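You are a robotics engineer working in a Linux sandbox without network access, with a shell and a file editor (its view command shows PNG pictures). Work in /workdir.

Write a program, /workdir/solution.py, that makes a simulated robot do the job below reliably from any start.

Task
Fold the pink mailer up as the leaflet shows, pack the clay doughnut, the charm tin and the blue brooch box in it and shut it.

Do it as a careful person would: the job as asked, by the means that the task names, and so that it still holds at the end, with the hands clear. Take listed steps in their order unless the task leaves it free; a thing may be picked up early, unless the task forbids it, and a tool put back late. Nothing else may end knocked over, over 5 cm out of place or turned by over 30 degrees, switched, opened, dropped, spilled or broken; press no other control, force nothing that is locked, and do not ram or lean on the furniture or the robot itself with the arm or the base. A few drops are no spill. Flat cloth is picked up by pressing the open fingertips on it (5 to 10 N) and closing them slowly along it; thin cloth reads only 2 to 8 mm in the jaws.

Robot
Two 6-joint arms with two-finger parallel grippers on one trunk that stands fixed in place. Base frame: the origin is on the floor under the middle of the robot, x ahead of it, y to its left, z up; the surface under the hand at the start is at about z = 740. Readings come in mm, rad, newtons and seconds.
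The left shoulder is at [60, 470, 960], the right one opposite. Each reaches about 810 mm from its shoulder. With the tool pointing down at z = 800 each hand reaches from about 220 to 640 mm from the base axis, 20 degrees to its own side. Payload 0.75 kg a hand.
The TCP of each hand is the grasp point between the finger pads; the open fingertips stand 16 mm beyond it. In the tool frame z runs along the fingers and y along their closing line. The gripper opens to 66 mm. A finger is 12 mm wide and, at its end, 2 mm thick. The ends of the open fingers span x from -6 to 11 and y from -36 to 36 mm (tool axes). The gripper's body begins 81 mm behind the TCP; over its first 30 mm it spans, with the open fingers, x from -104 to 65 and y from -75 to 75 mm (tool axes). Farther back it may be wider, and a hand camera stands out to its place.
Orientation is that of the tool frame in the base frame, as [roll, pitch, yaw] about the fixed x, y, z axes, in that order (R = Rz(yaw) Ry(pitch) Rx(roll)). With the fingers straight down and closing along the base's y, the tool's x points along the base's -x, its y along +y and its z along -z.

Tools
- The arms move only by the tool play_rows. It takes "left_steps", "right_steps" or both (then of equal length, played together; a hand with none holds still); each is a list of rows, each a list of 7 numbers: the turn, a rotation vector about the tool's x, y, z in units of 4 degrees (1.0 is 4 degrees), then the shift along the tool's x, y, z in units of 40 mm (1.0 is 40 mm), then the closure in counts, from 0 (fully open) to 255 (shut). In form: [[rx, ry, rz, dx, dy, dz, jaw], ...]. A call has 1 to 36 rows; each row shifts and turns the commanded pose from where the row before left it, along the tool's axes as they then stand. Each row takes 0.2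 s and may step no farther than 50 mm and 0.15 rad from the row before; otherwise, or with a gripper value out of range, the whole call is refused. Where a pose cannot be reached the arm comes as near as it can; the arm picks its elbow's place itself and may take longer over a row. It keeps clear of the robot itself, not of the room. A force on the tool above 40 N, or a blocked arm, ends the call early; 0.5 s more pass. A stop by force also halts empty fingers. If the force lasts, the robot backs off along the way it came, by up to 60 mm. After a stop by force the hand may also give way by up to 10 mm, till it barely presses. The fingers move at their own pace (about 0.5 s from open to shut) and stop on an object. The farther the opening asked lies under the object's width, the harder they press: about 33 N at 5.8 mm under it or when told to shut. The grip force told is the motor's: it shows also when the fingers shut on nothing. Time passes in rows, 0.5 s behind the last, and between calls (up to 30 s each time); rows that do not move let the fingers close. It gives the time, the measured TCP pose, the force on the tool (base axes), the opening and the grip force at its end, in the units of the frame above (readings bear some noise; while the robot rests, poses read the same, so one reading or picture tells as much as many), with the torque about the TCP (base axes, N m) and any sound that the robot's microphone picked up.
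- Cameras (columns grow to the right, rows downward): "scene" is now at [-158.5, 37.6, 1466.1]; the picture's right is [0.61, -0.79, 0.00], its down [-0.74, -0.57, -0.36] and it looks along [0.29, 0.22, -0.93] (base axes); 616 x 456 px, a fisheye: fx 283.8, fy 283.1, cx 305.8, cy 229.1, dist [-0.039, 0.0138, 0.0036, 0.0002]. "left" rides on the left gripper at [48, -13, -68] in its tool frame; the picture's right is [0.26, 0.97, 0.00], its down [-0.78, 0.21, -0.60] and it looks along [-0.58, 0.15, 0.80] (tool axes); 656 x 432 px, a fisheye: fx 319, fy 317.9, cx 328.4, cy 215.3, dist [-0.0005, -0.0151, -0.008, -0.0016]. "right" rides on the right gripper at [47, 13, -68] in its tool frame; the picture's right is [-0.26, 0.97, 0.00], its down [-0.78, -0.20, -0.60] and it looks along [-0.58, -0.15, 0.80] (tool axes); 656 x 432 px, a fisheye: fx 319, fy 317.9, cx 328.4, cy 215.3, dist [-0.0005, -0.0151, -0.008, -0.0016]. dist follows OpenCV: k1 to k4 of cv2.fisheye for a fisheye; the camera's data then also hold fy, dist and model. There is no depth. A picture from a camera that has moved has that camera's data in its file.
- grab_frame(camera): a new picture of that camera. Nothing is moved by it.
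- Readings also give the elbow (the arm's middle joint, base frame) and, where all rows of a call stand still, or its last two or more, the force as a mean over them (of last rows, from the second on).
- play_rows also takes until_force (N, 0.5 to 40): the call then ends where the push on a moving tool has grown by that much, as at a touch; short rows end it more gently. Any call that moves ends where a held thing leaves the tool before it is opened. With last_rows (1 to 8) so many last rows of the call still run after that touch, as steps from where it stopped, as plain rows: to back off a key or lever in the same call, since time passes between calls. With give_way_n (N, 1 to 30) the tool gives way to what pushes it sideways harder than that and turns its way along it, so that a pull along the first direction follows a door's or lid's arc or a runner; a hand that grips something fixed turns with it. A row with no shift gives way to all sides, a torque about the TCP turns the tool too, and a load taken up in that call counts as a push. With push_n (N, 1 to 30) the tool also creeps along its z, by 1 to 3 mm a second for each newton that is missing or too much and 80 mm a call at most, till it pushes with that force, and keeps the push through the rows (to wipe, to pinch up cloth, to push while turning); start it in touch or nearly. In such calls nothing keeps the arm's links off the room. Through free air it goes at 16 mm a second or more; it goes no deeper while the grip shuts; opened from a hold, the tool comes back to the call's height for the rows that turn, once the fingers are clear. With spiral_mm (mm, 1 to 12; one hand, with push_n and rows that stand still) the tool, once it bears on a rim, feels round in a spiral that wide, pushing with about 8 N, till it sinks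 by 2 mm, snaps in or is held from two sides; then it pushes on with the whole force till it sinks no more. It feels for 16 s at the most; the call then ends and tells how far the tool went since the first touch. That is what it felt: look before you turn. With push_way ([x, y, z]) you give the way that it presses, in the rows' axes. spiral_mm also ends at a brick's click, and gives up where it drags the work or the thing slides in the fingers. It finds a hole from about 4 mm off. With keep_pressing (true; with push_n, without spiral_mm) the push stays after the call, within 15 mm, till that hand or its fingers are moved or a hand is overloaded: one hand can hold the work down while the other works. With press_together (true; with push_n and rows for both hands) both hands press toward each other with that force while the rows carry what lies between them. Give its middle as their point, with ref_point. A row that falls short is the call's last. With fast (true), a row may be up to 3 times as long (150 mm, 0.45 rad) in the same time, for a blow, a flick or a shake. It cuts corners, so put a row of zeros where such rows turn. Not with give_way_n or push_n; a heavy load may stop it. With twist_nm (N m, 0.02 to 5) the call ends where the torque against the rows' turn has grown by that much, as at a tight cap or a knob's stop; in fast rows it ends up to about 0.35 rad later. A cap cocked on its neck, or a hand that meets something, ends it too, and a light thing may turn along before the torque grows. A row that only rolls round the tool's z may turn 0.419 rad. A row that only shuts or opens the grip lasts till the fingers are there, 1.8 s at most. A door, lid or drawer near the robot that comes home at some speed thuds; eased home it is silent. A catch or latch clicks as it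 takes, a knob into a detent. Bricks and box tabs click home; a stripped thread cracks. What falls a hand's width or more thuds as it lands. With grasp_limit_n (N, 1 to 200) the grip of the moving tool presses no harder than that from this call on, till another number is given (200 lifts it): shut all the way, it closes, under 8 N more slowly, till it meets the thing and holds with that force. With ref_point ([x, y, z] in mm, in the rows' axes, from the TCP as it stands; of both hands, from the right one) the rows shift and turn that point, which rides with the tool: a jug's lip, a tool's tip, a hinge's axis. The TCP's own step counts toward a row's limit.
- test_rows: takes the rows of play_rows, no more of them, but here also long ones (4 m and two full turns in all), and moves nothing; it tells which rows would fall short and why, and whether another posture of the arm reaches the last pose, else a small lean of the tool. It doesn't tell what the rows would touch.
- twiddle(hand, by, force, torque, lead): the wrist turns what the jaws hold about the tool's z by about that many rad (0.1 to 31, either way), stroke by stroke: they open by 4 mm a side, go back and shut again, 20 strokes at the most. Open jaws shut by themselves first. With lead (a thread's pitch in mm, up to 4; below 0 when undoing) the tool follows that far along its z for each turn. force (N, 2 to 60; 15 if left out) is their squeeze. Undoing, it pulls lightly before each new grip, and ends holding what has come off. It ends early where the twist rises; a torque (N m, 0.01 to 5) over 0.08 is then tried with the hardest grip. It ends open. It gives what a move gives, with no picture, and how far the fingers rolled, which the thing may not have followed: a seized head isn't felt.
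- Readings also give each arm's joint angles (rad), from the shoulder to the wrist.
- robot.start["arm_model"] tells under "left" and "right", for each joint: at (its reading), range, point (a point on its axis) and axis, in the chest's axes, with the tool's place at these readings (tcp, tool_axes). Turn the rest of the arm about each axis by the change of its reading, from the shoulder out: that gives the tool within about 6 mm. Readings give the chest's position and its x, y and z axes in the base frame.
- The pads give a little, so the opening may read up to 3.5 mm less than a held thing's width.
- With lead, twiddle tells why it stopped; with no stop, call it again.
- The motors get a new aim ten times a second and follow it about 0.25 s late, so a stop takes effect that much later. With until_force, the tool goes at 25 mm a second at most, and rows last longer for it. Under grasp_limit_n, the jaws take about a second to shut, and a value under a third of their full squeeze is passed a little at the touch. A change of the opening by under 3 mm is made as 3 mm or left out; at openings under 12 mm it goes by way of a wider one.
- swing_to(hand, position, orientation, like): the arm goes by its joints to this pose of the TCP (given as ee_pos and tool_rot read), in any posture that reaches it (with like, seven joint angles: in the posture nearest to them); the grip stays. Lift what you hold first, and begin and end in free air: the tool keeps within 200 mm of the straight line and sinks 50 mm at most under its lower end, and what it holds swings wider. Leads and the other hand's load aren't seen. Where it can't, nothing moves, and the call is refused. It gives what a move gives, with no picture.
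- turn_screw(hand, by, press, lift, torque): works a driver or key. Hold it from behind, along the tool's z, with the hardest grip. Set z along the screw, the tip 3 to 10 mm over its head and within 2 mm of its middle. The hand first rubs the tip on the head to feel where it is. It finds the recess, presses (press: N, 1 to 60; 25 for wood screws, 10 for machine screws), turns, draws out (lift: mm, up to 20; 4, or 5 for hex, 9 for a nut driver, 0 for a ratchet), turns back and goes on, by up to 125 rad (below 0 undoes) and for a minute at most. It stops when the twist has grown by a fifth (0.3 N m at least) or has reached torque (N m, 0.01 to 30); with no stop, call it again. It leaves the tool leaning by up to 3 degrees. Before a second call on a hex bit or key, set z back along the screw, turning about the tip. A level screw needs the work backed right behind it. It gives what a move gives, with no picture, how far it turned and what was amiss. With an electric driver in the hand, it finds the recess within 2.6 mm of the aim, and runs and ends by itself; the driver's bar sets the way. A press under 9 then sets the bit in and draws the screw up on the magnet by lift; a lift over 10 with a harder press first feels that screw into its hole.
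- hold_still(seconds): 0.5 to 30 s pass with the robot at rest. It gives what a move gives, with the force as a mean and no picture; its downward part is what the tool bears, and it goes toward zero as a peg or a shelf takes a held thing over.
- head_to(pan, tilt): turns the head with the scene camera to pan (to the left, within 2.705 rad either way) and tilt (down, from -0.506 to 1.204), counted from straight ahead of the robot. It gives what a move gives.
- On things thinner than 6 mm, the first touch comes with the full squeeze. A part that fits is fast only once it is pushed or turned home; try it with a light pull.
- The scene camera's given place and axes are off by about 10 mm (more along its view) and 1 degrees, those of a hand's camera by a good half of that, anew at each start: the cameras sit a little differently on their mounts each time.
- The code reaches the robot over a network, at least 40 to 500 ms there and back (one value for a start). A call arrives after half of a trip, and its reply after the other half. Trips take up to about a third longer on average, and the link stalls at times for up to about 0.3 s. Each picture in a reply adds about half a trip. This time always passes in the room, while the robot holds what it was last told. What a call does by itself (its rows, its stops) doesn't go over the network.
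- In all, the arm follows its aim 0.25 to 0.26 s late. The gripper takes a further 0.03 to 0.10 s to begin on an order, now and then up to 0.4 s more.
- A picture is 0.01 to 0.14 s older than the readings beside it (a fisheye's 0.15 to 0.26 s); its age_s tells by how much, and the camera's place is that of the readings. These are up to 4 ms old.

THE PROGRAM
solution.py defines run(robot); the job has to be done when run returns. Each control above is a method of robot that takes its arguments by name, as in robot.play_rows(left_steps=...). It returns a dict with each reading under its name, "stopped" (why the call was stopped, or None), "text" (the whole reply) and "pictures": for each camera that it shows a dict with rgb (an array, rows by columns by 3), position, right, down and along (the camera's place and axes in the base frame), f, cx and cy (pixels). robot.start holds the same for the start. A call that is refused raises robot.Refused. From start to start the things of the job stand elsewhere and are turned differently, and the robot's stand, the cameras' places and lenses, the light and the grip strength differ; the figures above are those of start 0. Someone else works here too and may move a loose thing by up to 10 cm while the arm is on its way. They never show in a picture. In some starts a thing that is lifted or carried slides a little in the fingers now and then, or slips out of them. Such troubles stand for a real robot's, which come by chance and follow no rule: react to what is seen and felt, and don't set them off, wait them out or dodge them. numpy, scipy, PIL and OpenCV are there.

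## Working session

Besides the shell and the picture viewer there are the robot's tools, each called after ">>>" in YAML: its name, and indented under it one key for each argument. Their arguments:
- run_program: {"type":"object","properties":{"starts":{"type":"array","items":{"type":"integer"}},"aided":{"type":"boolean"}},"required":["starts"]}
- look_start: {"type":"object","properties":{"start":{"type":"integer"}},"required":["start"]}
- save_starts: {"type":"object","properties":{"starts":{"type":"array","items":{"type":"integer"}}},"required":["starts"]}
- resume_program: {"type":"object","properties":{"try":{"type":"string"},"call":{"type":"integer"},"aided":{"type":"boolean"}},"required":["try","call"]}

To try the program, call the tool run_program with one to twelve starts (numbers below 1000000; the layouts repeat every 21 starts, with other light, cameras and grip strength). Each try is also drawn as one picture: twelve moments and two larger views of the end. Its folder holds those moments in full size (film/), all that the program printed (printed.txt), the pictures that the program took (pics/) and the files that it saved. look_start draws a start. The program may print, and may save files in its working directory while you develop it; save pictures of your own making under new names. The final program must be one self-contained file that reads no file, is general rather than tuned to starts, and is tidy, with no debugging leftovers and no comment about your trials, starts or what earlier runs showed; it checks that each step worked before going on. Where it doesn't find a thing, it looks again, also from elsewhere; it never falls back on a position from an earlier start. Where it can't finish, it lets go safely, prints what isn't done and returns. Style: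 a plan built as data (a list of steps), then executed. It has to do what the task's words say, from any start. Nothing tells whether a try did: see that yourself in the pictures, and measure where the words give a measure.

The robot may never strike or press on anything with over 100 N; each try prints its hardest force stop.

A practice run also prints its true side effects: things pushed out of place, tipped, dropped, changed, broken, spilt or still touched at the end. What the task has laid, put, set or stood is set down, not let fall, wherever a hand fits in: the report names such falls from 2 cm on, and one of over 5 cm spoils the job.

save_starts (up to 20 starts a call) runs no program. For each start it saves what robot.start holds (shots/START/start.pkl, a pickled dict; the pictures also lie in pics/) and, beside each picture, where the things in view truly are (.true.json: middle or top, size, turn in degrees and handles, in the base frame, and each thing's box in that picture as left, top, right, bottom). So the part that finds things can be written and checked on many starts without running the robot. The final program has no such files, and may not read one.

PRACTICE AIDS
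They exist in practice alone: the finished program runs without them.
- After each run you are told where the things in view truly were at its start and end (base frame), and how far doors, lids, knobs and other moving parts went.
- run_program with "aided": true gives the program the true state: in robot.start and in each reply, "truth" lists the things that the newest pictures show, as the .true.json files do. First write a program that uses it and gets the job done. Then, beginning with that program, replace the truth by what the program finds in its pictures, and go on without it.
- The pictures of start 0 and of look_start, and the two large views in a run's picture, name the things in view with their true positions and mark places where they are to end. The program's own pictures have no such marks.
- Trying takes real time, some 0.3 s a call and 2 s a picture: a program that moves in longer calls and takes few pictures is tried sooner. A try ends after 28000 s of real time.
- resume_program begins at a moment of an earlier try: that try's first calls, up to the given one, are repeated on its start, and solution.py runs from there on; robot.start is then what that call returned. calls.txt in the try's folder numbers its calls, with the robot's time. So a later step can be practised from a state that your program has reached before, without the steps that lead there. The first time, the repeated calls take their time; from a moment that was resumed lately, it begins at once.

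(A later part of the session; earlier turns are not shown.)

```bash
cd /workdir && cat src/e_job.py src/h_plan.py
```

```text
# ---------------------------------------------------------------- hands and eyes at work

CAMERAS = "left", "right", "scene"
LOCKED, FLAT, LOOSE, UNSEEN = 1.0, 1.5, 5.0, 12.0       # degrees by which a crease may differ from what is thought


def attitude(hand, lean=0.0, toward=0.0, roll=0.0, pitch=0.0):
    """Tool axes, given for the left hand and mirrored for the right one.

    With no lean and roll the fingers point down and close along y, the camera on the robot's side.
    They are rolled about the vertical, leant so that they point toward that bearing, then pitched about y.
    """
    s = SIDE[hand]
    tilt = turn(np.radians(lean) * np.array([sin(s * toward), -cos(s * toward), 0]))
    return turn(Y * np.radians(pitch)) @ tilt @ turn(Z * np.radians(s * roll)) @ np.diag([-1.0, 1, -1])


class Hand:
    """One hand. Places and forces are in the mailer's frame, given for the left hand and mirrored for the right."""

    def __init__(self, job, name):
        self.job, self.rig, self.name, self.arm = job, job.rig, name, job.rig.arms[name]
        self.flip = np.array([1, SIDE[name], 1])
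        self.holding = None     # the part of the mailer by which it holds that still
        self.taken_at = None    # where it took the thing that it carries

    @property
    def other(self):
        return self.job.hands[OTHER[self.name]]

    def crease(self, name):
        return name if name in CREASES else f"{self.name} {name}"

    def at(self, point, axes, opening=None, force=(0, 0, 0), finger=0):
        """An aim for the middle of the fingertips, or for the outer (1) or inner (-1) one."""
        offset = pose(-finger * SIDE[self.name] * Y * (opening or 0) / 2)
        tip = self.job.place @ pose(self.flip * point, attitude(self.name, *axes)) @ offset
        return Aim(tip, opening, self.job.place[:3, :3] @ (self.flip * force))

    def over_table(self, point, axes, opening=OPEN):
        return Aim(pose(self.flip * point + TABLE * Z, attitude(self.name, *axes)), opening)

    def here(self, opening=None, force=(0, 0, 0), up=0.0, back=0.0):
        return Aim(pose(up * Z) @ self.arm.aim.tip @ pose(-back * Z), opening, force)

    def outer_finger(self):
        return self.flip * carry(inverse(self.job.place) @ self.arm.tip, SIDE[self.name] * Y * self.arm.opening / 2)

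    def fly(self, *aims):
        self.rig.move({self.name: list(aims)}, 200, curved=True)

    def go(self, *aims, speed=150):
        self.rig.move({self.name: list(aims)}, speed)

    def work(self, *aims, speed=40, **options):
        self.rig.move({self.name: list(aims)}, speed, False, **options)

    def settle(self, tolerance=2.0):
        self.rig.settle(self.name, tolerance=tolerance)

    def look(self):
        self.job.look(self.name)

    def expect(self, names, *outcomes):
        self.job.expect([self.crease(name) for name in names], outcomes)

    def fold(self, name):
        return self.job.fold(self.crease(name))

    def bend_wrist(self, bow):
        if self.arm.bow != bow:
            aim = self.at((-5, 200, 140), (45, -80, -90))
            self.fly(aim)
            self.rig.swing(self.name, aim.tip, bow)

    def withdraw(self):
        """Put back what is carried, let go of what is touched, and back out along the fingers."""
        gripping = self.arm.opening > self.arm.aim.opening + 1.5
        origin, self.taken_at = self.taken_at, None
        if origin is not None and self.shut_gently() > 25:
            self.go(self.here(back=50, up=30), speed=80)
            self.fly(Aim(pose(80 * Z) @ origin))
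            self.go(Aim(origin), speed=60)
        opening = min(self.arm.opening + 16, OPEN) if gripping else self.arm.aim.opening
        self.work(self.here(), *[self.here(opening)] * 3, grasp_limit_n=200)
        self.holding = None
        if self.arm.tip[2, 3] < TABLE + 220 and abs(self.outer_finger()[1]) < 260:
            self.work(self.here(back=70, up=8), speed=80)

    def shut_gently(self):
        for _ in range(5):
            before = self.arm.opening
            self.work(*[self.here(0)] * 4, grasp_limit_n=6)
            if before - self.arm.opening < 1:
                break
        return self.arm.opening

    def park(self):
        aim = self.over_table((260, 400, 260), (0, 0, -40))
        if self.arm.bow < 0 or np.linalg.norm((aim.tip - self.arm.tip)[:3, 3]) > 30:
            self.rig.swing(self.name, aim.tip, 1)

    def stand_by(self):
        self.bend_wrist(1)
        self.fly(self.at((-30, 215, 140), (20, -90, -70), OPEN))


class Job:
    """What is known of the mailer and the things, kept up to date by looking."""

    def __init__(self, robot):
        self.rig = Rig(robot)
        self.hands = {name: Hand(self, name) for name in SIDE}
        self.place, self.survey = None, None
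        self.folds, self.spreads = dict.fromkeys(CREASES, 0.0), dict.fromkeys(CREASES, FLAT)
        self.outcomes = {}      # for creases not seen since they were worked: what may have come of it
        self.worked = {}        # the same for all that were worked in the present step
        self.scene_nudge, self.scene_spread = np.zeros(6), (14, 22)
        self.things, self.packed = {}, set()

    @property
    def mailer(self):
        return Mailer(self.place, self.folds)

    def view(self, camera):
        picture = self.rig.picture(camera)
        if camera == "scene":
            return View(picture, picture.told @ nudge(self.scene_nudge), self.scene_spread)
        arm = self.rig.arms[camera]
        fingers = [carry(arm.tip, edge_points(block) - TIP) for block in hand_parts(arm.opening)[4:]]
        return View(picture, arm.eye, (0.8, 5), fingers)

    def expect(self, names, outcomes):
        """Note what some creases' angles should be now, and what else they may be."""
        outcomes = [dict(zip(names, np.atleast_1d(outcome))) for outcome in outcomes]
        self.folds.update(outcomes[0])
        self.spreads.update(dict.fromkeys(names, UNSEEN))
        self.outcomes[names[0]], self.worked[names[0]] = outcomes[1:], outcomes

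    def lock(self, folds):
        for name, angle in folds.items():
            self.folds[name], self.spreads[name] = angle, LOCKED
            self.outcomes.pop(name, None)
            self.worked.pop(name, None)

    def fit(self, views, place, widening=1):
        spread = np.r_[widening * np.array([5, 5, 2.5]), list(self.spreads.values())]
        best = Fit(views, Mailer(place, self.folds), spread)
        for outcomes in self.outcomes.values():
            start = best.mailer if best.sound else Mailer(place, self.folds)
            for outcome in outcomes:
                other = Fit(views, Mailer(start.place, {**start.folds, **outcome}), spread)
                if other.score > best.score + 8:
                    best = other
        return best

    def look(self, *cameras, anywhere=False):
        """Find the mailer anew, with more cameras and a search of the table if need be."""
        views = {camera: self.view(camera) for camera in cameras}
        fit = self.fit(views.values(), self.place)
        if not fit.sound:
            views.update({camera: self.view(camera) for camera in CAMERAS if camera not in views})
            scene, turns = views["scene"], heading(self.place) + np.arange(-48, 49, 4)
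            places = self.place, search_mailer(scene.picture, scene.eye, self.folds, turns)
            fits = [self.fit(views.values(), place, 2) for place in places if place is not None]
            fit = max(fits, key=lambda one: one.score)
        require(fit.passable, "the mailer does not look as it should")
        moved = np.linalg.norm((fit.mailer.place - self.place)[:2, 3])
        self.place, self.folds = fit.mailer.place, fit.mailer.folds
        for name, doubt in zip(CREASES, fit.doubt[3:]):
            if self.spreads[name] == UNSEEN and doubt < UNSEEN / 2:
                self.spreads[name] = LOOSE
                self.outcomes.pop(name, None)
        require(anywhere or moved < 35, "the mailer has been moved")

    def fold(self, name):
        """A crease's angle as it has been seen."""
        if name in self.outcomes:
            self.look(*CAMERAS)
        return self.folds[name]

    def park(self):
        for hand in self.hands.values():
            hand.park()

    def recover(self):
        """Bring both hands clear, the one that holds the mailer last."""
        for hand in sorted(self.hands.values(), key=lambda hand: hand.holding is not None):
            if self.place is not None:
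                hand.withdraw()
            hand.go(hand.here(up=max(TABLE + 150 - hand.arm.tip[2, 3], 0)))
        self.park()

    def review(self):
        """Look at the mailer afresh from all sides; what was being folded may have sprung back."""
        for name, outcomes in self.worked.items():
            self.outcomes[name] = outcomes
            self.spreads.update(dict.fromkeys(outcomes[0], UNSEEN))
        view = self.view("scene")
        place = search_mailer(view.picture, view.eye, self.folds, heading(self.place) + np.arange(-48, 49, 4))
        y = (self.place if place is None else place)[1, 3]
        self.rig.move({name: hand.over_table((330, np.clip(y * SIDE[name] + 210, 60, 420), 190), (15, -90, -70))
                       for name, hand in self.hands.items()}, 200, curved=True)
        self.look(*CAMERAS, anywhere=True)


def require(condition, complaint):
    if not condition:
        raise Trouble(complaint)


# ---------------------------------------------------------------- the plan

PLAN = [
    ("find the mailer and calibrate on it", calibrate),
    ("clear a place to fold it", clear_workplace),
    ("slide it there", slide, NEAR_LEFT, 12),
    ("refine the calibration", refine_calibration),
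    ("raise the back wall", raise_wall, "back", 92),
    ("raise the front wall", raise_wall, "front", 88),
    ("crease the front wall", set_wall, "front"),
    ("crease the back wall", set_wall, "back"),
    ("fold the right back ear in", fold_ear, "right", "back", 72),
    ("fold the right front ear in", fold_ear, "right", "front", 72),
    ("fold the left back ear in", fold_ear, "left", "back", 72),
    ("fold the left front ear in", fold_ear, "left", "front", 72),
    ("raise the left side wall", raise_side, "left"),
    ("roll the left side wall over and lock it", lock_side, "left"),
    ("square the right back ear", fold_ear, "right", "back", 87),
    ("square the right front ear", fold_ear, "right", "front", 87),
    ("raise the right side wall", raise_side, "right"),
    ("roll the right side wall over and lock it", lock_side, "right"),
    ("turn the lid's right wing", turn_wing, "right"),
    ("crease the lid's right wing", set_wing, "right"),
    ("turn the lid's left wing", turn_wing, "left"),
    ("crease the lid's left wing", set_wing, "left"),
    ("fold the tuck flap", turn_tuck),
    ("pack the clay doughnut", pack, DOUGHNUT),
    ("pack the charm tin", pack, TIN),
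    ("pack the blue brooch box", pack, BROOCH_BOX),
    ("shut the lid", shut_lid),
]
ATTEMPTS = 4


def carry_out(job, action, *arguments):
    """Do one step. After trouble, get clear, look again and try anew; gives the last trouble if it stays undone."""
    job.worked = {}
    for attempt in range(ATTEMPTS):
        try:
            if attempt:
                job.recover()
                if job.survey:
                    job.review()
            return action(job, *arguments)
        except (Trouble, job.rig.robot.Refused) as trouble:
            complaint = trouble
    return complaint


def run(robot):
    job = Job(robot)
    for index, (_, *step) in enumerate(PLAN):
        complaint = carry_out(job, *step)
        if complaint:
            print(f"Stopped, because {complaint}. Not done: " + "; ".join(words for words, *_ in PLAN[index:]) + ".")
            carry_out(job, Job.recover)
            return
    print("The mailer is folded, packed and shut.")
```

```bash
cd /workdir && cat src/g_fold.py
```

```text
# ---------------------------------------------------------------- steps: holding the mailer still

INSIDE = 20, -65, 90        # the attitude of a hand that presses on the floor between the raised walls
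UPRIGHT = 0, -90, 0, -20    # that of a hand on a side wall, pitched away from the lid


def press_floor(hand, spot, axes, force, rise=30):
    """Pin the mailer to the table with the shut fingertips."""
    if hand.holding == "floor":
        hand.go(hand.here(), hand.here(up=rise), hand.at((*spot, rise + 2), axes), speed=120)
    else:
        let_go(hand)
        hand.fly(hand.at((-30, 150, 110), axes, 0))
        hand.look()
        hand.go(hand.at((spot[0] - 8, spot[1] + 25, 85), axes), hand.at((*spot, 22), axes))
    hand.holding = "floor"
    hand.work(hand.at((*spot, 6.5), axes), hand.at((*spot, 6.5), axes, force=-force * Z))


def pinch_wall(hand):
    """Hold the mailer by the finished side wall."""
    def astride(height, opening, force=0):
        return hand.at((-25, 85, height), UPRIGHT, opening, -force * Z)

    if hand.holding != "wall":
        let_go(hand)
        hand.fly(hand.at((-30, 170, 130), (10, -90, 0, -20), 34))
        hand.go(astride(90, 34))
        hand.look()
        hand.go(astride(70, 34), astride(25, 34), speed=100)
        hand.settle(1.2)
        hand.holding = "wall"
        hand.work(*[astride(25, 0)] * 4, astride(25, 0, 14))
        require(4 < hand.arm.opening < 13, "the side wall is not between the fingers")


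def shift(hand, goal):
    """Slide the mailer by its side wall."""
    pinch_wall(hand)
    if np.linalg.norm(nudge_of(inverse(goal) @ hand.job.place) * np.repeat([1, 0.15], 3)) > 10:
        tip = goal @ inverse(hand.job.place) @ hand.arm.aim.tip
        hand.work(hand.here(force=-2 * Z), Aim(tip, force=-2 * Z), Aim(tip, force=-14 * Z), speed=60)
        hand.job.place = pose(hand.arm.miss * (1, 1, 0)) @ goal


def hold_still(hand, spot):
    if hand.job.spreads[hand.crease("inner")] == LOCKED:
        pinch_wall(hand)
    elif hand.holding != "floor" or np.linalg.norm(hand.outer_finger()[:2] - spot) > 12:
        press_floor(hand, spot, INSIDE, 18)


def on_side_wall(hand, height, down=0, opening=40, y=71, x=0):
    """Both fingers laid across the top of a side wall, or of the ears that stand in its place."""
    return hand.at((x, y, height), (55, -90, -90), opening, -down * Z)


def span_ears(hand):
    """Hold the front and the back wall just short of upright by drawing their folded ears together."""
    def draw(share):
        hand.work(*[on_side_wall(hand, 52 - 12 * share, 5 + 9 * share, 44 - 31 * share)] * 2, speed=30)

    let_go(hand)
    hand.fly(on_side_wall(hand, 110, 0, 44, 130))
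    hand.look()
    hand.go(on_side_wall(hand, 68, 0, 44))
    hand.settle()
    hand.holding = "top"
    for share in (0, 0.3, 0.55):
        draw(share)
    for _ in range(2):
        hand.expect(["back", "front"], (72 + 14 * share, 74 + 14 * share))
        hand.job.look(*CAMERAS)
        lack = 86.3 - 0.7 * (hand.job.folds["back"] + 0.7 * hand.job.folds["lid"]) - 0.3 * hand.job.folds["front"]
        if lack < 1:
            break
        share = min(share + lack / 20, 1.1)
        draw(share)


def let_go(hand):
    if hand.holding == "floor":
        hand.go(hand.here(), hand.here(up=50, back=35))
    elif hand.holding == "wall":
        hand.go(hand.here(0), hand.here(30), hand.here(30), hand.here(30, up=65), speed=100)
    elif hand.holding == "top":
        hand.go(hand.here(), hand.here(up=45), speed=50)
    if hand.holding:
        hand.holding = None
        hand.go(Aim(pose(hand.job.place[:3, :3] @ (hand.flip * (-15, 100, 30))) @ hand.arm.aim.tip))
        hand.stand_by()


# ---------------------------------------------------------------- steps: front and back wall

END = {"front": -1, "back": 1}
ON_FLAT = {"front": (WORKPLACE, (4, -25), (30, -95, -70)), "back": (NEAR_LEFT, (-5, -30), (40, -35, -90))}


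def skim(hand, x, y, z, force=(0, 0, 0), lean=14):
    """An aim for the outer finger of the open hand, which points inward."""
    return hand.at((x, y, z), (lean, -90, 0), OPEN, force, 1)


def edge_height(hand, flap, x, y):
    return carry(panel_frames(hand.job.folds)[hand.crease(flap)], hand.flip * (x, y, 0))[2]


def get_under(hand, flaps, x, edge, length, lift, raised):
    """Lift a flat flap by friction on its cut edge, which leaves it a little bent, then slip a finger under it."""
    def feel(y, lean):
        return [skim(hand, x, y + 5, 0, lean=lean), skim(hand, x, y + 5, 0, -Z, lean)] + [
            skim(hand, x, y, z, -3.5 * Y, lean) for z in np.linspace(0, 2.4, 7)]

    def arc(z, push=3.5, lean=14, inset=0):
        a = np.degrees(np.arcsin(z / (length - inset)))
        return skim(hand, x, felt - length + (length - inset) * cos(a), 1.3 + z,
                    (0, -push * cos(a), min(z / 20, 1) - push * sin(a)), lean)

    hand.fly(skim(hand, x, edge + 12, 60))
    hand.look()
    for _ in range(3):
        hand.go(skim(hand, x, edge + 8, 12))
        hand.look()
        hand.go(skim(hand, x, edge + 6, 9))
        hand.settle(2.5)
        felt = edge
        if edge_height(hand, flaps[-1], x, edge) < 3.5:
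            hand.work(*feel(edge, 14), speed=20)
            felt = np.clip(hand.outer_finger()[1], edge - 3, edge + 3)
            steps = np.linspace(0, lift, 2 + lift // 5)[1:]
            hand.work(arc(1.6), arc(2.2), *map(arc, steps), speed=30)
            hand.rig.rest(1)
            hand.work(*[arc(z) for z in steps[-2::-1] if z > 7], arc(6), arc(6, 1.5), arc(6, 0),
                      skim(hand, x, felt + 9, 7), speed=30)
        hand.work(*feel(felt - 0.5, 18), speed=20)
        hand.work(arc(4, 3, 25, 2), arc(8, 3, 35, 4), arc(10, 2, 48, 7), arc(10, 1, 58, 10))
        hand.expect(flaps, raised, np.zeros(len(flaps)))
        hand.look()
        if edge_height(hand, flaps[-1], x, edge) > 8:
            return
        hand.go(skim(hand, x, edge + 12, 14, lean=40), skim(hand, x, edge + 12, 40))
    raise Trouble(f"the finger does not get under the {hand.crease(flaps[-1])}")


def raise_wall(job, wall, most):
    """Push the front or the back wall up from below; it springs about half way back."""
    hand, holder, s, ear = job.hands["left"], job.hands["right"], END[wall], wall + " ear"
    if job.fold(wall) > 42:
        return
    place, spot, axes = ON_FLAT[wall]

    def pushing(angle, share=1.0):
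        force = share * np.interp(angle, (0, 12, 30, 55, 80, 105), (0, 6, 6, 4, 4, 7))
        pitch = min(1.2 * angle, 30) if wall == "back" else min(angle, 20)
        off = 1.5 + np.interp(angle - pitch, (0, 30, 70), (0, 4.5, 8))
        point = s * (FRONT + 48 * cos(angle) + off * sin(angle)), 70, 1.5 + 48 * sin(angle) - 1.5 * cos(angle)
        return hand.at(point, (58, -90, 0, -s * pitch), OPEN, force * np.array([-s * sin(angle), 0, cos(angle)]), 1)

    def together(aims, speed):
        against = [holder.here(force=(-0.5 * aim.force[0], 0, -23)) for aim in aims]
        job.rig.move({hand.name: aims, holder.name: against}, speed, False)

    slide(job, place, 16 if wall == "back" else 8)
    press_floor(holder, (spot[0], spot[1] + 12), axes, 16, 40)
    way_in = [skim(hand, s * x, y, 7, -2 * Y, 58) for x, y in ((85, 122), (96, 104), (103, 90), (104, 70))]
    way_in.append(skim(hand, s * 104, 70, 7, -0.5 * Y, 58))
    if job.folds[wall] < 14:
        get_under(hand, [ear], s * 80, 137.7, 52.7, 28, 19)
        press_floor(holder, (s * 40, 120), axes, 12)
        hand.look()
    else:
        hand.fly(skim(hand, s * 85, 160, 60, lean=58))
        hand.go(skim(hand, s * 85, 150, 7, lean=58))
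    hand.work(*way_in)
    press_floor(holder, spot, axes, 23, 40)
    hand.expect([wall, ear], (max(job.folds[wall], 14), 30))
    job.look("left", "right")
    hand.expect([wall, ear], (52, 12), (25, 12), (3, 12), (3, 45))
    for angle in np.linspace(20, most, 3):
        together([pushing(angle - 8), pushing(angle)], 40)
    job.rig.rest(4)
    together([pushing(0.75 * most, 0.5), pushing(0.25 * most, 0)], 60)
    hand.go(skim(hand, s * 100, 170, most / 5 + 3, lean=58), skim(hand, s * 60, 180, 85, lean=30))
    hand.look()
    require(job.fold(wall) > 42, f"the {wall} wall has not come up")


def set_wall(job, wall):
    """Grip the wall's end and bend it well past upright, so that it stays nearly upright."""
    hand, s = job.hands["left"], END[wall]
    if job.fold(wall) > 68:
        return
    steepest = 72 if wall == "front" else 50

    def grip(angle, opening=0, force=0, radius=46, y=73):
        point = s * (FRONT + radius * cos(angle)), y, 1.5 + radius * sin(angle)
        return hand.at(point, (52, -90, -90, s * (90 - np.clip(angle, steepest, 133))), opening, -force * Z)

    let_go(hand.other)
    hand.bend_wrist(-1)
    hand.fly(grip(max(job.folds[wall], steepest) + 6, 36, 0, 105, 150))
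    hand.look()
    angle = job.folds[wall] + 6
    hand.go(grip(max(angle, steepest + 6), 36, 0, 105, 150), grip(angle + 2, 36, 0, 62, 99), grip(angle, 36), speed=80)
    hand.settle()
    start = max(job.folds[wall], steepest - 4)
    hand.work(grip(start, 20), *[grip(start)] * 3)
    hand.expect([wall, wall + " ear"], (78, 0), (55, 10))
    for angle in np.linspace(start, 135, 4)[1:]:
        hand.work(*[grip(a, 0, np.interp(a, (start, 90, 135), (3, 7, 11))) for a in (angle - 16, angle - 8, angle)])
    job.rig.rest(10)
    hand.work(*[grip(angle, 0, force) for angle, force in ((120, 6), (105, 3), (90, 1), (79, 0))])
    hand.work(grip(79, 36), grip(79, 36), grip(79, 36, 0, 105, 150), speed=100)
    hand.go(hand.at((0, 200, 120), (52, -90, -90)))
    hand.look()
    require(job.fold(wall) > 68, f"the {wall} wall does not stay up")


# ---------------------------------------------------------------- steps: ears and side walls

SIDE_FLAPS = ["outer", "top", "inner"]


def fold_ear(job, side, wall, least):
    """Sweep an ear in with the shut fingers, well past square, unless it stands at that angle already."""
    hand, s, ear = job.hands[side], END[wall], wall + " ear"
    if hand.fold(ear) > least:
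        return

    def behind(angle, height, share=1.0, gap=5, radius=38):
        frame = panel_frames({wall: upright, "left " + ear: angle})["left " + ear]
        point = carry(frame, (s * (FRONT + height - 5), EAR_CREASE + radius, -gap))
        return hand.at((*point[:2], height), (52, -80, 0), 0, 2 * share * (frame[:3, 2] - Z * (not stiff)))

    hand.bend_wrist(1)
    let_go(hand)
    hand.other.bend_wrist(1)
    hold_still(hand.other, (-10, 12))
    stiff = hand.other.holding == "wall"
    upright, most = (88, 156 + 4 * s) if stiff else (80, 142)
    start = np.clip(job.folds[hand.crease(ear)] - 22, 0, 45)
    hand.fly(hand.at((s * (70 - start), 175, 80), (52, -80, 0), 0))
    hand.look()
    hand.go(behind(start, 40, 0, 24 - start / 4, 80), behind(start, 36, 0, 22 - start / 4), speed=100)
    hand.expect([ear], 90, 60, 30, 0)
    sweep = np.linspace(start, most, int((most - start) / 11))[1:]
    hand.work(*[behind(angle, np.interp(angle, (60, most), (36, 24))) for angle in sweep], speed=50)
    job.rig.rest(6)
    rest = 0.4 * most + 35
    hand.work(behind(rest + 36, 21, 0.7), behind(rest + 18, 17, 0.4), behind(rest, 14, 0), speed=50)
    hand.work(behind(rest - 12, 14, 0), behind(rest - 28, 14, 0, 8), hand.at((s * 16, 150, 68), (52, -80, 0)), speed=80)
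    hand.go(hand.at((0, 180, 95), (45, -80, 0)))
    hand.look()
    require(hand.fold(ear) > least, f"the {hand.crease(ear)} does not stay in")


def raise_side(job, side):
    hand = job.hands[side]
    if hand.fold("outer") > 30:
        return

    def pushing(angle, share=1.0, radius=100):
        return skim(hand, -8, SIDEWALL + radius * cos(angle) + 2 * sin(angle), 1.5 + radius * sin(angle),
                    2.6 * share * np.array([0, -sin(angle), cos(angle)]), 58)

    hold_still(hand.other, (-4, 38))
    get_under(hand, SIDE_FLAPS, -8, 200, 55, 16, (6, 3.5, 3))
    hand.expect(SIDE_FLAPS, (46, 1, 1), (84, 1, 1), (20, 1, 1), (5, 20, 20), (2, 1, 1))
    for angle in (30, 60, 88):
        hand.work(pushing(angle - 20), pushing(angle - 10), pushing(angle), speed=50)
    job.rig.rest(4)
    hand.work(pushing(75, 0.6), pushing(60, 0.2), pushing(45, 0), pushing(35, 0), pushing(35, 0, 135), speed=80)
    job.look(side, "scene")
    require(hand.fold("outer") > 30, f"the {side} side wall has not come up")


def astride_side(hand, height, width=10, opening=0, down=0, lean=0):
    return hand.at((0, SIDEWALL + 1 - width / 2, height), (lean, *UPRIGHT[1:]), opening, -down * Z)


def roll_over(hand):
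    """Roll the inner wall over the ears and pinch it against the outer one."""
    def axes(lean):
        return lean, -90, 0, -20 * np.clip((56 - lean) / 40, 0, 1)

    def on_inner(outer, bend, radius, lean, opening, push=0, down=0):
        top = min(0.8 * bend, 95)
        frame = panel_frames({"left outer": outer, "left top": top, "left inner": bend - top})["left inner"]
        return hand.at(carry(frame, (-4, 148.2 + radius, -1)), axes(lean), opening, push * frame[:3, 2] - down * Z, -1)

    def on_outer(outer, radius, lean, opening, push=0, down=0):
        frame = panel_frames({"left outer": outer})["left outer"]
        return hand.at(carry(frame, (-4, SIDEWALL + radius, 0)), axes(lean), opening, push * frame[:3, 2] - down * Z, 1)

    hand.fly(hand.at((-6, 200, 85), (50, -90, 0), OPEN, finger=-1))
    hand.look()
    outer, bent = min(hand.fold("outer") - 6, 44), 0
    if hand.crease("outer") in hand.job.worked:
        bent = max(hand.fold("top") + hand.fold("inner") - 12, 0)
    hand.expect(SIDE_FLAPS, (90, 76, 103), (54, 40, 66), (85, 60, 60), (50, 10, 70), (46, 20, 20))
    if bent < 45:
        hand.work(on_inner(outer, bent, 44, 50, OPEN), on_inner(65, bent, 42, 52, OPEN, 1),
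                  on_inner(90, bent, 40, 54, OPEN, 2, 1))
        hand.work(*[on_inner(outer, bend, 38, *rest) for outer, bend, *rest in (
            (92, 22, 54, OPEN, 4, 2), (92, 45, 52, OPEN, 4, 1), (92, 68, 42, 64, 5, 0),
            (90, 90, 28, 58, 0, 5), (90, 112, 14, 52, 0, 5), (90, 135, 4, 44, 0, 5)) if bend > bent])
        hand.work(astride_side(hand, 15, 30, 36, 2, 3))
    else:       # once creased, the inner wall no longer draws the outer one up: the other finger has to do that
        hand.work(on_outer(outer - 12, 80, 50, OPEN), on_outer(outer - 12, 42, 50, OPEN),
                  on_outer(70, 42, 42, OPEN, 2), on_outer(90, 42, 30, 60, 4))
        hand.work(on_outer(90, 40, 16, 48, 5, 2), on_outer(90, 34, 8, 42, 5, 6))
        hand.work(on_outer(90, 26, 3, 36, 4, 6), on_outer(90, 15, 3, 32, 2, 4))
    require(hand.arm.miss[2] < 9, f"the {hand.name} inner wall does not roll over")
    hand.work(*[astride_side(hand, 15, width, lean=3) for width in (22, 14, 10, 10, 10)])
    require(hand.arm.opening < 13, f"the {hand.name} inner wall does not go down behind the ears")


def draw_down(hand):
    """Rock the pinched side wall and slide down it, which draws the inner wall's tabs into their slots."""
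    for lean in (-5, -8, -11):
        hand.work(astride_side(hand, 15, down=6, lean=4), *[astride_side(hand, 14, down=10, lean=lean)] * 3)
        if "click" in hand.rig.heard:
            break
        hand.work(*[astride_side(hand, 14, down=10, lean=lean)] * 4, grasp_limit_n=7)
        for height, down in ((11, 16), (9, 20)):
            hand.work(*[astride_side(hand, height, down=down, lean=lean)] * 3)
        if "click" in hand.rig.heard or hand.other.holding == "wall" or lean < -10:
            break
        hand.work(*[astride_side(hand, 12, 10, opening, lean=lean) for opening in (0, 14, 14)],
                  *[astride_side(hand, 18, 10, opening, lean=5) for opening in (14, 14, 0, 0, 0)], grasp_limit_n=200)
    hand.work(*[astride_side(hand, 12, 10, opening, lean=-4) for opening in (0, 14, 14, 24, 24)], grasp_limit_n=200)
    if "click" in hand.rig.heard:
        hand.work(astride_side(hand, 75, 10, 24), speed=80)
    else:       # a wall that springs open would wedge itself between narrow jaws
        hand.work(*[astride_side(hand, *stage) for stage in ((15, 30, 40), (15, 30, 40), (40, 40, 60), (90, 20, OPEN))])
    hand.go(hand.at((-25, 140, 115), UPRIGHT))


def lock_side(job, side):
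    """Close a side wall, and press on its top with the sides of both fingers until the tabs click."""
    hand = job.hands[side]
    if job.spreads[hand.crease("inner")] == LOCKED:
        return
    if "click" not in job.rig.heard:
        if job.spreads[hand.other.crease("inner")] == LOCKED:
            pinch_wall(hand.other)
        else:
            span_ears(hand.other)
        roll_over(hand)
        draw_down(hand)
    hand.fly(on_side_wall(hand, 110, y=135))
    hand.look()
    if hand.fold("outer") < 78:
        job.rig.heard = ""
        raise Trouble(f"the {side} side wall has sprung open")
    hand.go(on_side_wall(hand, 62))
    for down in (6, 11, 15):
        hand.work(*[on_side_wall(hand, 52, down)] * 2)
        if job.rig.heard.count("click") > 1:
            break
    hand.work(on_side_wall(hand, 52), on_side_wall(hand, 75), speed=60)
    require("click" in job.rig.heard, f"the tabs of the {side} wall have not clicked home")
    job.rig.heard = ""
    job.lock({hand.crease(name): angle for name, angle in zip(
        SIDE_FLAPS + ["front ear", "back ear", "front", "back"], (89.5, 90, 90, 89.5, 89.5, 89, 89))})
    hand.go(on_side_wall(hand, 110, y=160))
    if hand.other.holding == "top":
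        for ear in ("front ear", "back ear"):
            hand.other.expect([ear], 72, 95, 45)
        let_go(hand.other)


# ---------------------------------------------------------------- steps: the lid

LID_HINGE = np.array([FRONT, 0, 54.7])
LID_LENGTH = TUCK - LID
WING_PLACES = {"left": on_table(365, 50, 0), "right": on_table(345, -20, 0)}


def turn_wing(job, side):
    """Grip a wing of the upright lid from above and turn it forward."""
    hand = job.hands[side]
    if hand.fold("wing") > 50:
        return

    def grip(angle, opening=0, back=0):
        radius = 24 + back * sin(28)
        point = FRONT - radius * sin(angle), WING_CREASE + radius * cos(angle), 126 + back * cos(28)
        return hand.at(point, (28, angle - 90, angle - 90), opening)

    let_go(hand)
    shift(hand.other, WING_PLACES[side])
    start = max(job.folds[hand.crease("wing")], 0)
    hand.fly(grip(start, 36, 70))
    hand.look()
    hand.go(grip(start, 36, 50), grip(start, 36), speed=80)
    hand.settle()
    hand.work(*[grip(start)] * 4)
    hand.expect(["wing"], 65, 35, 0)
    hand.work(*map(grip, np.linspace(start, 115, 13)[1:]))
    job.rig.rest(3)
    hand.work(*map(grip, (100, 85, 66)))
    hand.work(grip(66, 30), grip(66, 30), grip(66, 30, 70), speed=80)
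    hand.go(astride_wing(hand, 62, 30, 10, up=40))
    hand.look()
    require(hand.fold("wing") > 50, f"the {side} wing has not turned")


def astride_wing(hand, angle, back=0, spare=0, push=0, up=0):
    """The jaws round the outside of the corner between the lid and a wing that stands at that angle."""
    half = angle / 2
    inward = -np.array([cos(half), sin(half), 0])
    point = (FRONT, WING_CREASE, 120 + up) + (31 * sin(half) - 1.5 * cos(half) - 4.5 - back) * inward
    return hand.at(point, (27, half - 180, half - 180), min(OPEN, 62 * cos(half) + 3 * sin(half) + spare), push * inward)


def set_wing(job, side):
    """Pinch the wing nearly flat against the lid, so that it springs back to square."""
    hand = job.hands[side]
    if hand.fold("wing") > 85:
        return
    shift(hand.other, WING_PLACES[side])
    if hand.outer_finger()[1] > 160:
        hand.fly(hand.at((60, 170, 180), (20, -100, -90), OPEN))
    hand.go(astride_wing(hand, 62, 30, 10, up=40))
    hand.look()
    start = job.folds[hand.crease("wing")]
    hand.go(astride_wing(hand, start, 12, 10), speed=80)
    hand.settle()
    hand.work(astride_wing(hand, start, 0, 10), astride_wing(hand, start, 0, 3), astride_wing(hand, start, push=1), speed=30)
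    hand.expect(["wing"], 94, 65)
    hand.work(*[astride_wing(hand, angle, push=1) for angle in np.linspace(start, 158, 15)[1:]])
    job.rig.rest(6)
    hand.work(*[astride_wing(hand, angle) for angle in (140, 120, 100, 88)], astride_wing(hand, 88, 4, 16),
              astride_wing(hand, 88, 14, 16), astride_wing(hand, 88, 34, 16, up=40), speed=60)
    hand.go(hand.at((50, 150, 190), (15, -100, -90), OPEN))
    hand.look()
    require(hand.fold("wing") > 85, f"the {side} wing does not stay square")


def turn_tuck(job):
    hand = job.hands["left"]
    if job.fold("tuck") > 50:
        return

    def grip(angle, opening=0, radius=22, down=0):
        point = LID_HINGE + (-radius * sin(angle), 0.47 * (radius - 22), LID_LENGTH + radius * cos(angle))
        return hand.at(point, (25, -90, -90, -angle), opening, -down * Z)

    shift(hand.other, WING_PLACES["left"])
    let_go(hand.other)
    start = max(job.folds["tuck"], 0)
    hand.fly(hand.at((60, 120, 240), (20, -100, -100), 40), grip(start, 40, 62))
    job.look("left", "right")
    hand.go(grip(start, 40, 60), grip(start, 40), speed=80)
    hand.settle()
    hand.work(*[grip(start)] * 4, grip(start, down=8))
    hand.expect(["tuck"], 58, 30, 0)
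    hand.work(*[grip(angle, down=8) for angle in np.linspace(start, 100, 15)[1:]])
    job.rig.rest(10)
    hand.work(grip(88, down=5), grip(75, down=3), grip(61))
    hand.work(grip(61, 30), grip(61, 30), grip(61, 30, 75), speed=80)
    hand.go(hand.at((-20, 170, 210), (25, -90, -90, -30)))
    hand.stand_by()
    job.look("left", "right")
    require(job.fold("tuck") > 50, "the tuck flap has not turned")


def on_tuck(hand, lid, tuck, pitch, opening, push=0, up=0):
    """The front finger on the tuck flap, pushing along the lid so that the flap bends and the lid does not."""
    point = carry(panel_frames({"back": 90, "lid": lid, "tuck": tuck})["tuck"], (TUCK + 31 - tuck / 25, 0, 0))
    along = np.array([-sin(lid), 0, cos(lid)])
    return hand.at(point + (2.5 + up) * along, (32, -90, -90, pitch - lid), opening, -push * (along + X / 7), -1)


def astride_tuck(hand, lid, tuck, down=0, spare=0, back=0):
    """The jaws round the outside of the corner between the lid and the tuck flap."""
    half, slope = tuck / 2, lid + tuck / 2
    corner = LID_HINGE + LID_LENGTH * np.array([-sin(lid), 0, cos(lid)])
    point = corner - (26 * sin(half) - 1.5 * cos(half) - 1 - back) * np.array([cos(slope), 0, sin(slope)])
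    axes = np.interp(lid, (10, 50), (32, 20)), -90, -90, 90 - slope
    return hand.at(point, axes, 54 * cos(half) + 5.5 * sin(half) + spare, -down * Z)


def pinch_tuck(job):
    """Pinch the tuck flap past square; gives by how much the jaws then stand wider than reckoned."""
    hand, lid, tuck = job.hands["left"], job.folds["lid"], job.folds["tuck"]
    hand.go(on_tuck(hand, lid, tuck, -15, 56, up=40) if lid < 15 else astride_tuck(hand, lid, tuck, 0, 8, 55))
    job.look("left", "right")
    lid, tuck = job.folds["lid"] + job.folds["back"] - 90, job.folds["tuck"]
    require(tuck > 35, "the tuck flap has been bent open")
    bowed = min(lid + 7, 60)
    if lid < 15:
        hand.go(on_tuck(hand, lid, tuck, 22, 56, up=12))
        hand.settle(1.5)
        hand.work(on_tuck(hand, lid, tuck, 24, 56, 1), on_tuck(hand, lid + 4, tuck + 8, 28, 56, 3),
                  on_tuck(hand, lid + 6, 80, 34, 56, 6), on_tuck(hand, lid + 6, 95, 39, 54, 7),
                  on_tuck(hand, lid + 6, 95, 40, 46, 7), speed=30)
    else:
        hand.go(astride_tuck(hand, lid, tuck, 0, 6, 14), speed=80)
        hand.settle(1.5)
        hand.work(astride_tuck(hand, lid, tuck, 0, 4),
                  *[astride_tuck(hand, bowed, angle, 2) for angle in np.linspace(tuck, 95, 4)], speed=30)
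    for spare in (2, -1.5, -5, -8.5):
        hand.work(*[astride_tuck(hand, bowed, 110, 4 * cos(lid), spare)] * 2, speed=30)
        hand.expect(["lid", "tuck"], (bowed, 110), (lid, tuck))
        job.look("left", "right")
        require(job.fold("tuck") > 85, "the fingers have slipped off the tuck flap")
        if job.fold("tuck") > 113.5:
            break
    require(job.fold("tuck") > 107, "the tuck flap does not bend past square")
    return spare


def tuck_in(job):
    """Carry the pinched tuck flap down behind the front wall, easing the mailer away from the robot on the way."""
    hand, spare = job.hands["left"], pinch_tuck(job)
    angles = np.arange(56, min(job.folds["lid"], 50) + 3, -6)[::-1]
    step, arc = X * max(WING_PLACES["left"][0, 3] - job.place[0, 3], 0) / len(angles), []
    for angle in angles:
        job.place = pose(step) @ job.place
        arc.append(astride_tuck(hand, angle, 110, np.interp(angle, (10, 55), (5, 3)), spare))
    hand.expect(["lid", "tuck"], (75, 100), (75, 68), (45, 66), (30, 66), (15, 66))
    for tighter in (0, 3.5, 7):
        hand.work(*arc, *[astride_tuck(hand, angle, 110, 3, spare - tighter) for angle in (56, 62, 68, 73)])
        if hand.arm.miss[2] < 4:
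            return
        arc = [astride_tuck(hand, 56, 110, 3, spare - tighter)]
    hand.work(*arc)
    raise Trouble("the lid's flaps catch on the walls")


def shut_lid(job):
    hand = job.hands["left"]

    def on_lid(lid, opening=OPEN, pitch=10, down=0, up=2):
        point = LID_HINGE + 83 * np.array([-sin(lid), 0, cos(lid)]) + up * np.array([cos(lid), 0, sin(lid)])
        return hand.at(point, (20, -90, -90, pitch), opening, -down * Z, 1)

    def tucked():
        return job.fold("lid") > 66 and job.fold("lid") + job.fold("tuck") > 160

    hand.other.stand_by()
    hand.other.go(hand.other.at((-55, 200, 115), (30, -90, -90)))
    hand.fly(hand.at((0, 150, 240), (25, -90, -90, -15), 56))
    if job.fold("lid") > 66:
        hand.expect(["tuck"], 177 - job.fold("lid"), 66)
    if tucked():
        hand.go(on_lid(job.folds["lid"], up=20))
    else:
        tuck_in(job)
        pinched = hand.arm.aim.opening
        hand.work(*[on_lid(75, min(pinched + 3.5 * n, OPEN), 6 * n - 38, 3) for n in range(1, 9)], speed=30)
        job.look(*CAMERAS)
        require(tucked(), "the tuck flap has not gone in behind the front wall")
    hand.expect(["lid", "tuck"], (91, 89), (77, 100), (55, 62))
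    for lid, down in ((82, 5), (87, 7), (90, 8), (91, 11)):
        hand.work(on_lid(lid, hand.arm.aim.opening, down=down), speed=30)
        require(hand.arm.miss[2] < 6, "something keeps the lid from going down")
    job.rig.rest(8)
    hand.work(hand.here(up=80), speed=60)
    hand.stand_by()
    job.rig.rest(3)
    job.look(*CAMERAS)
    require(job.fold("lid") > 82 and tucked(), "the lid does not stay shut")
```

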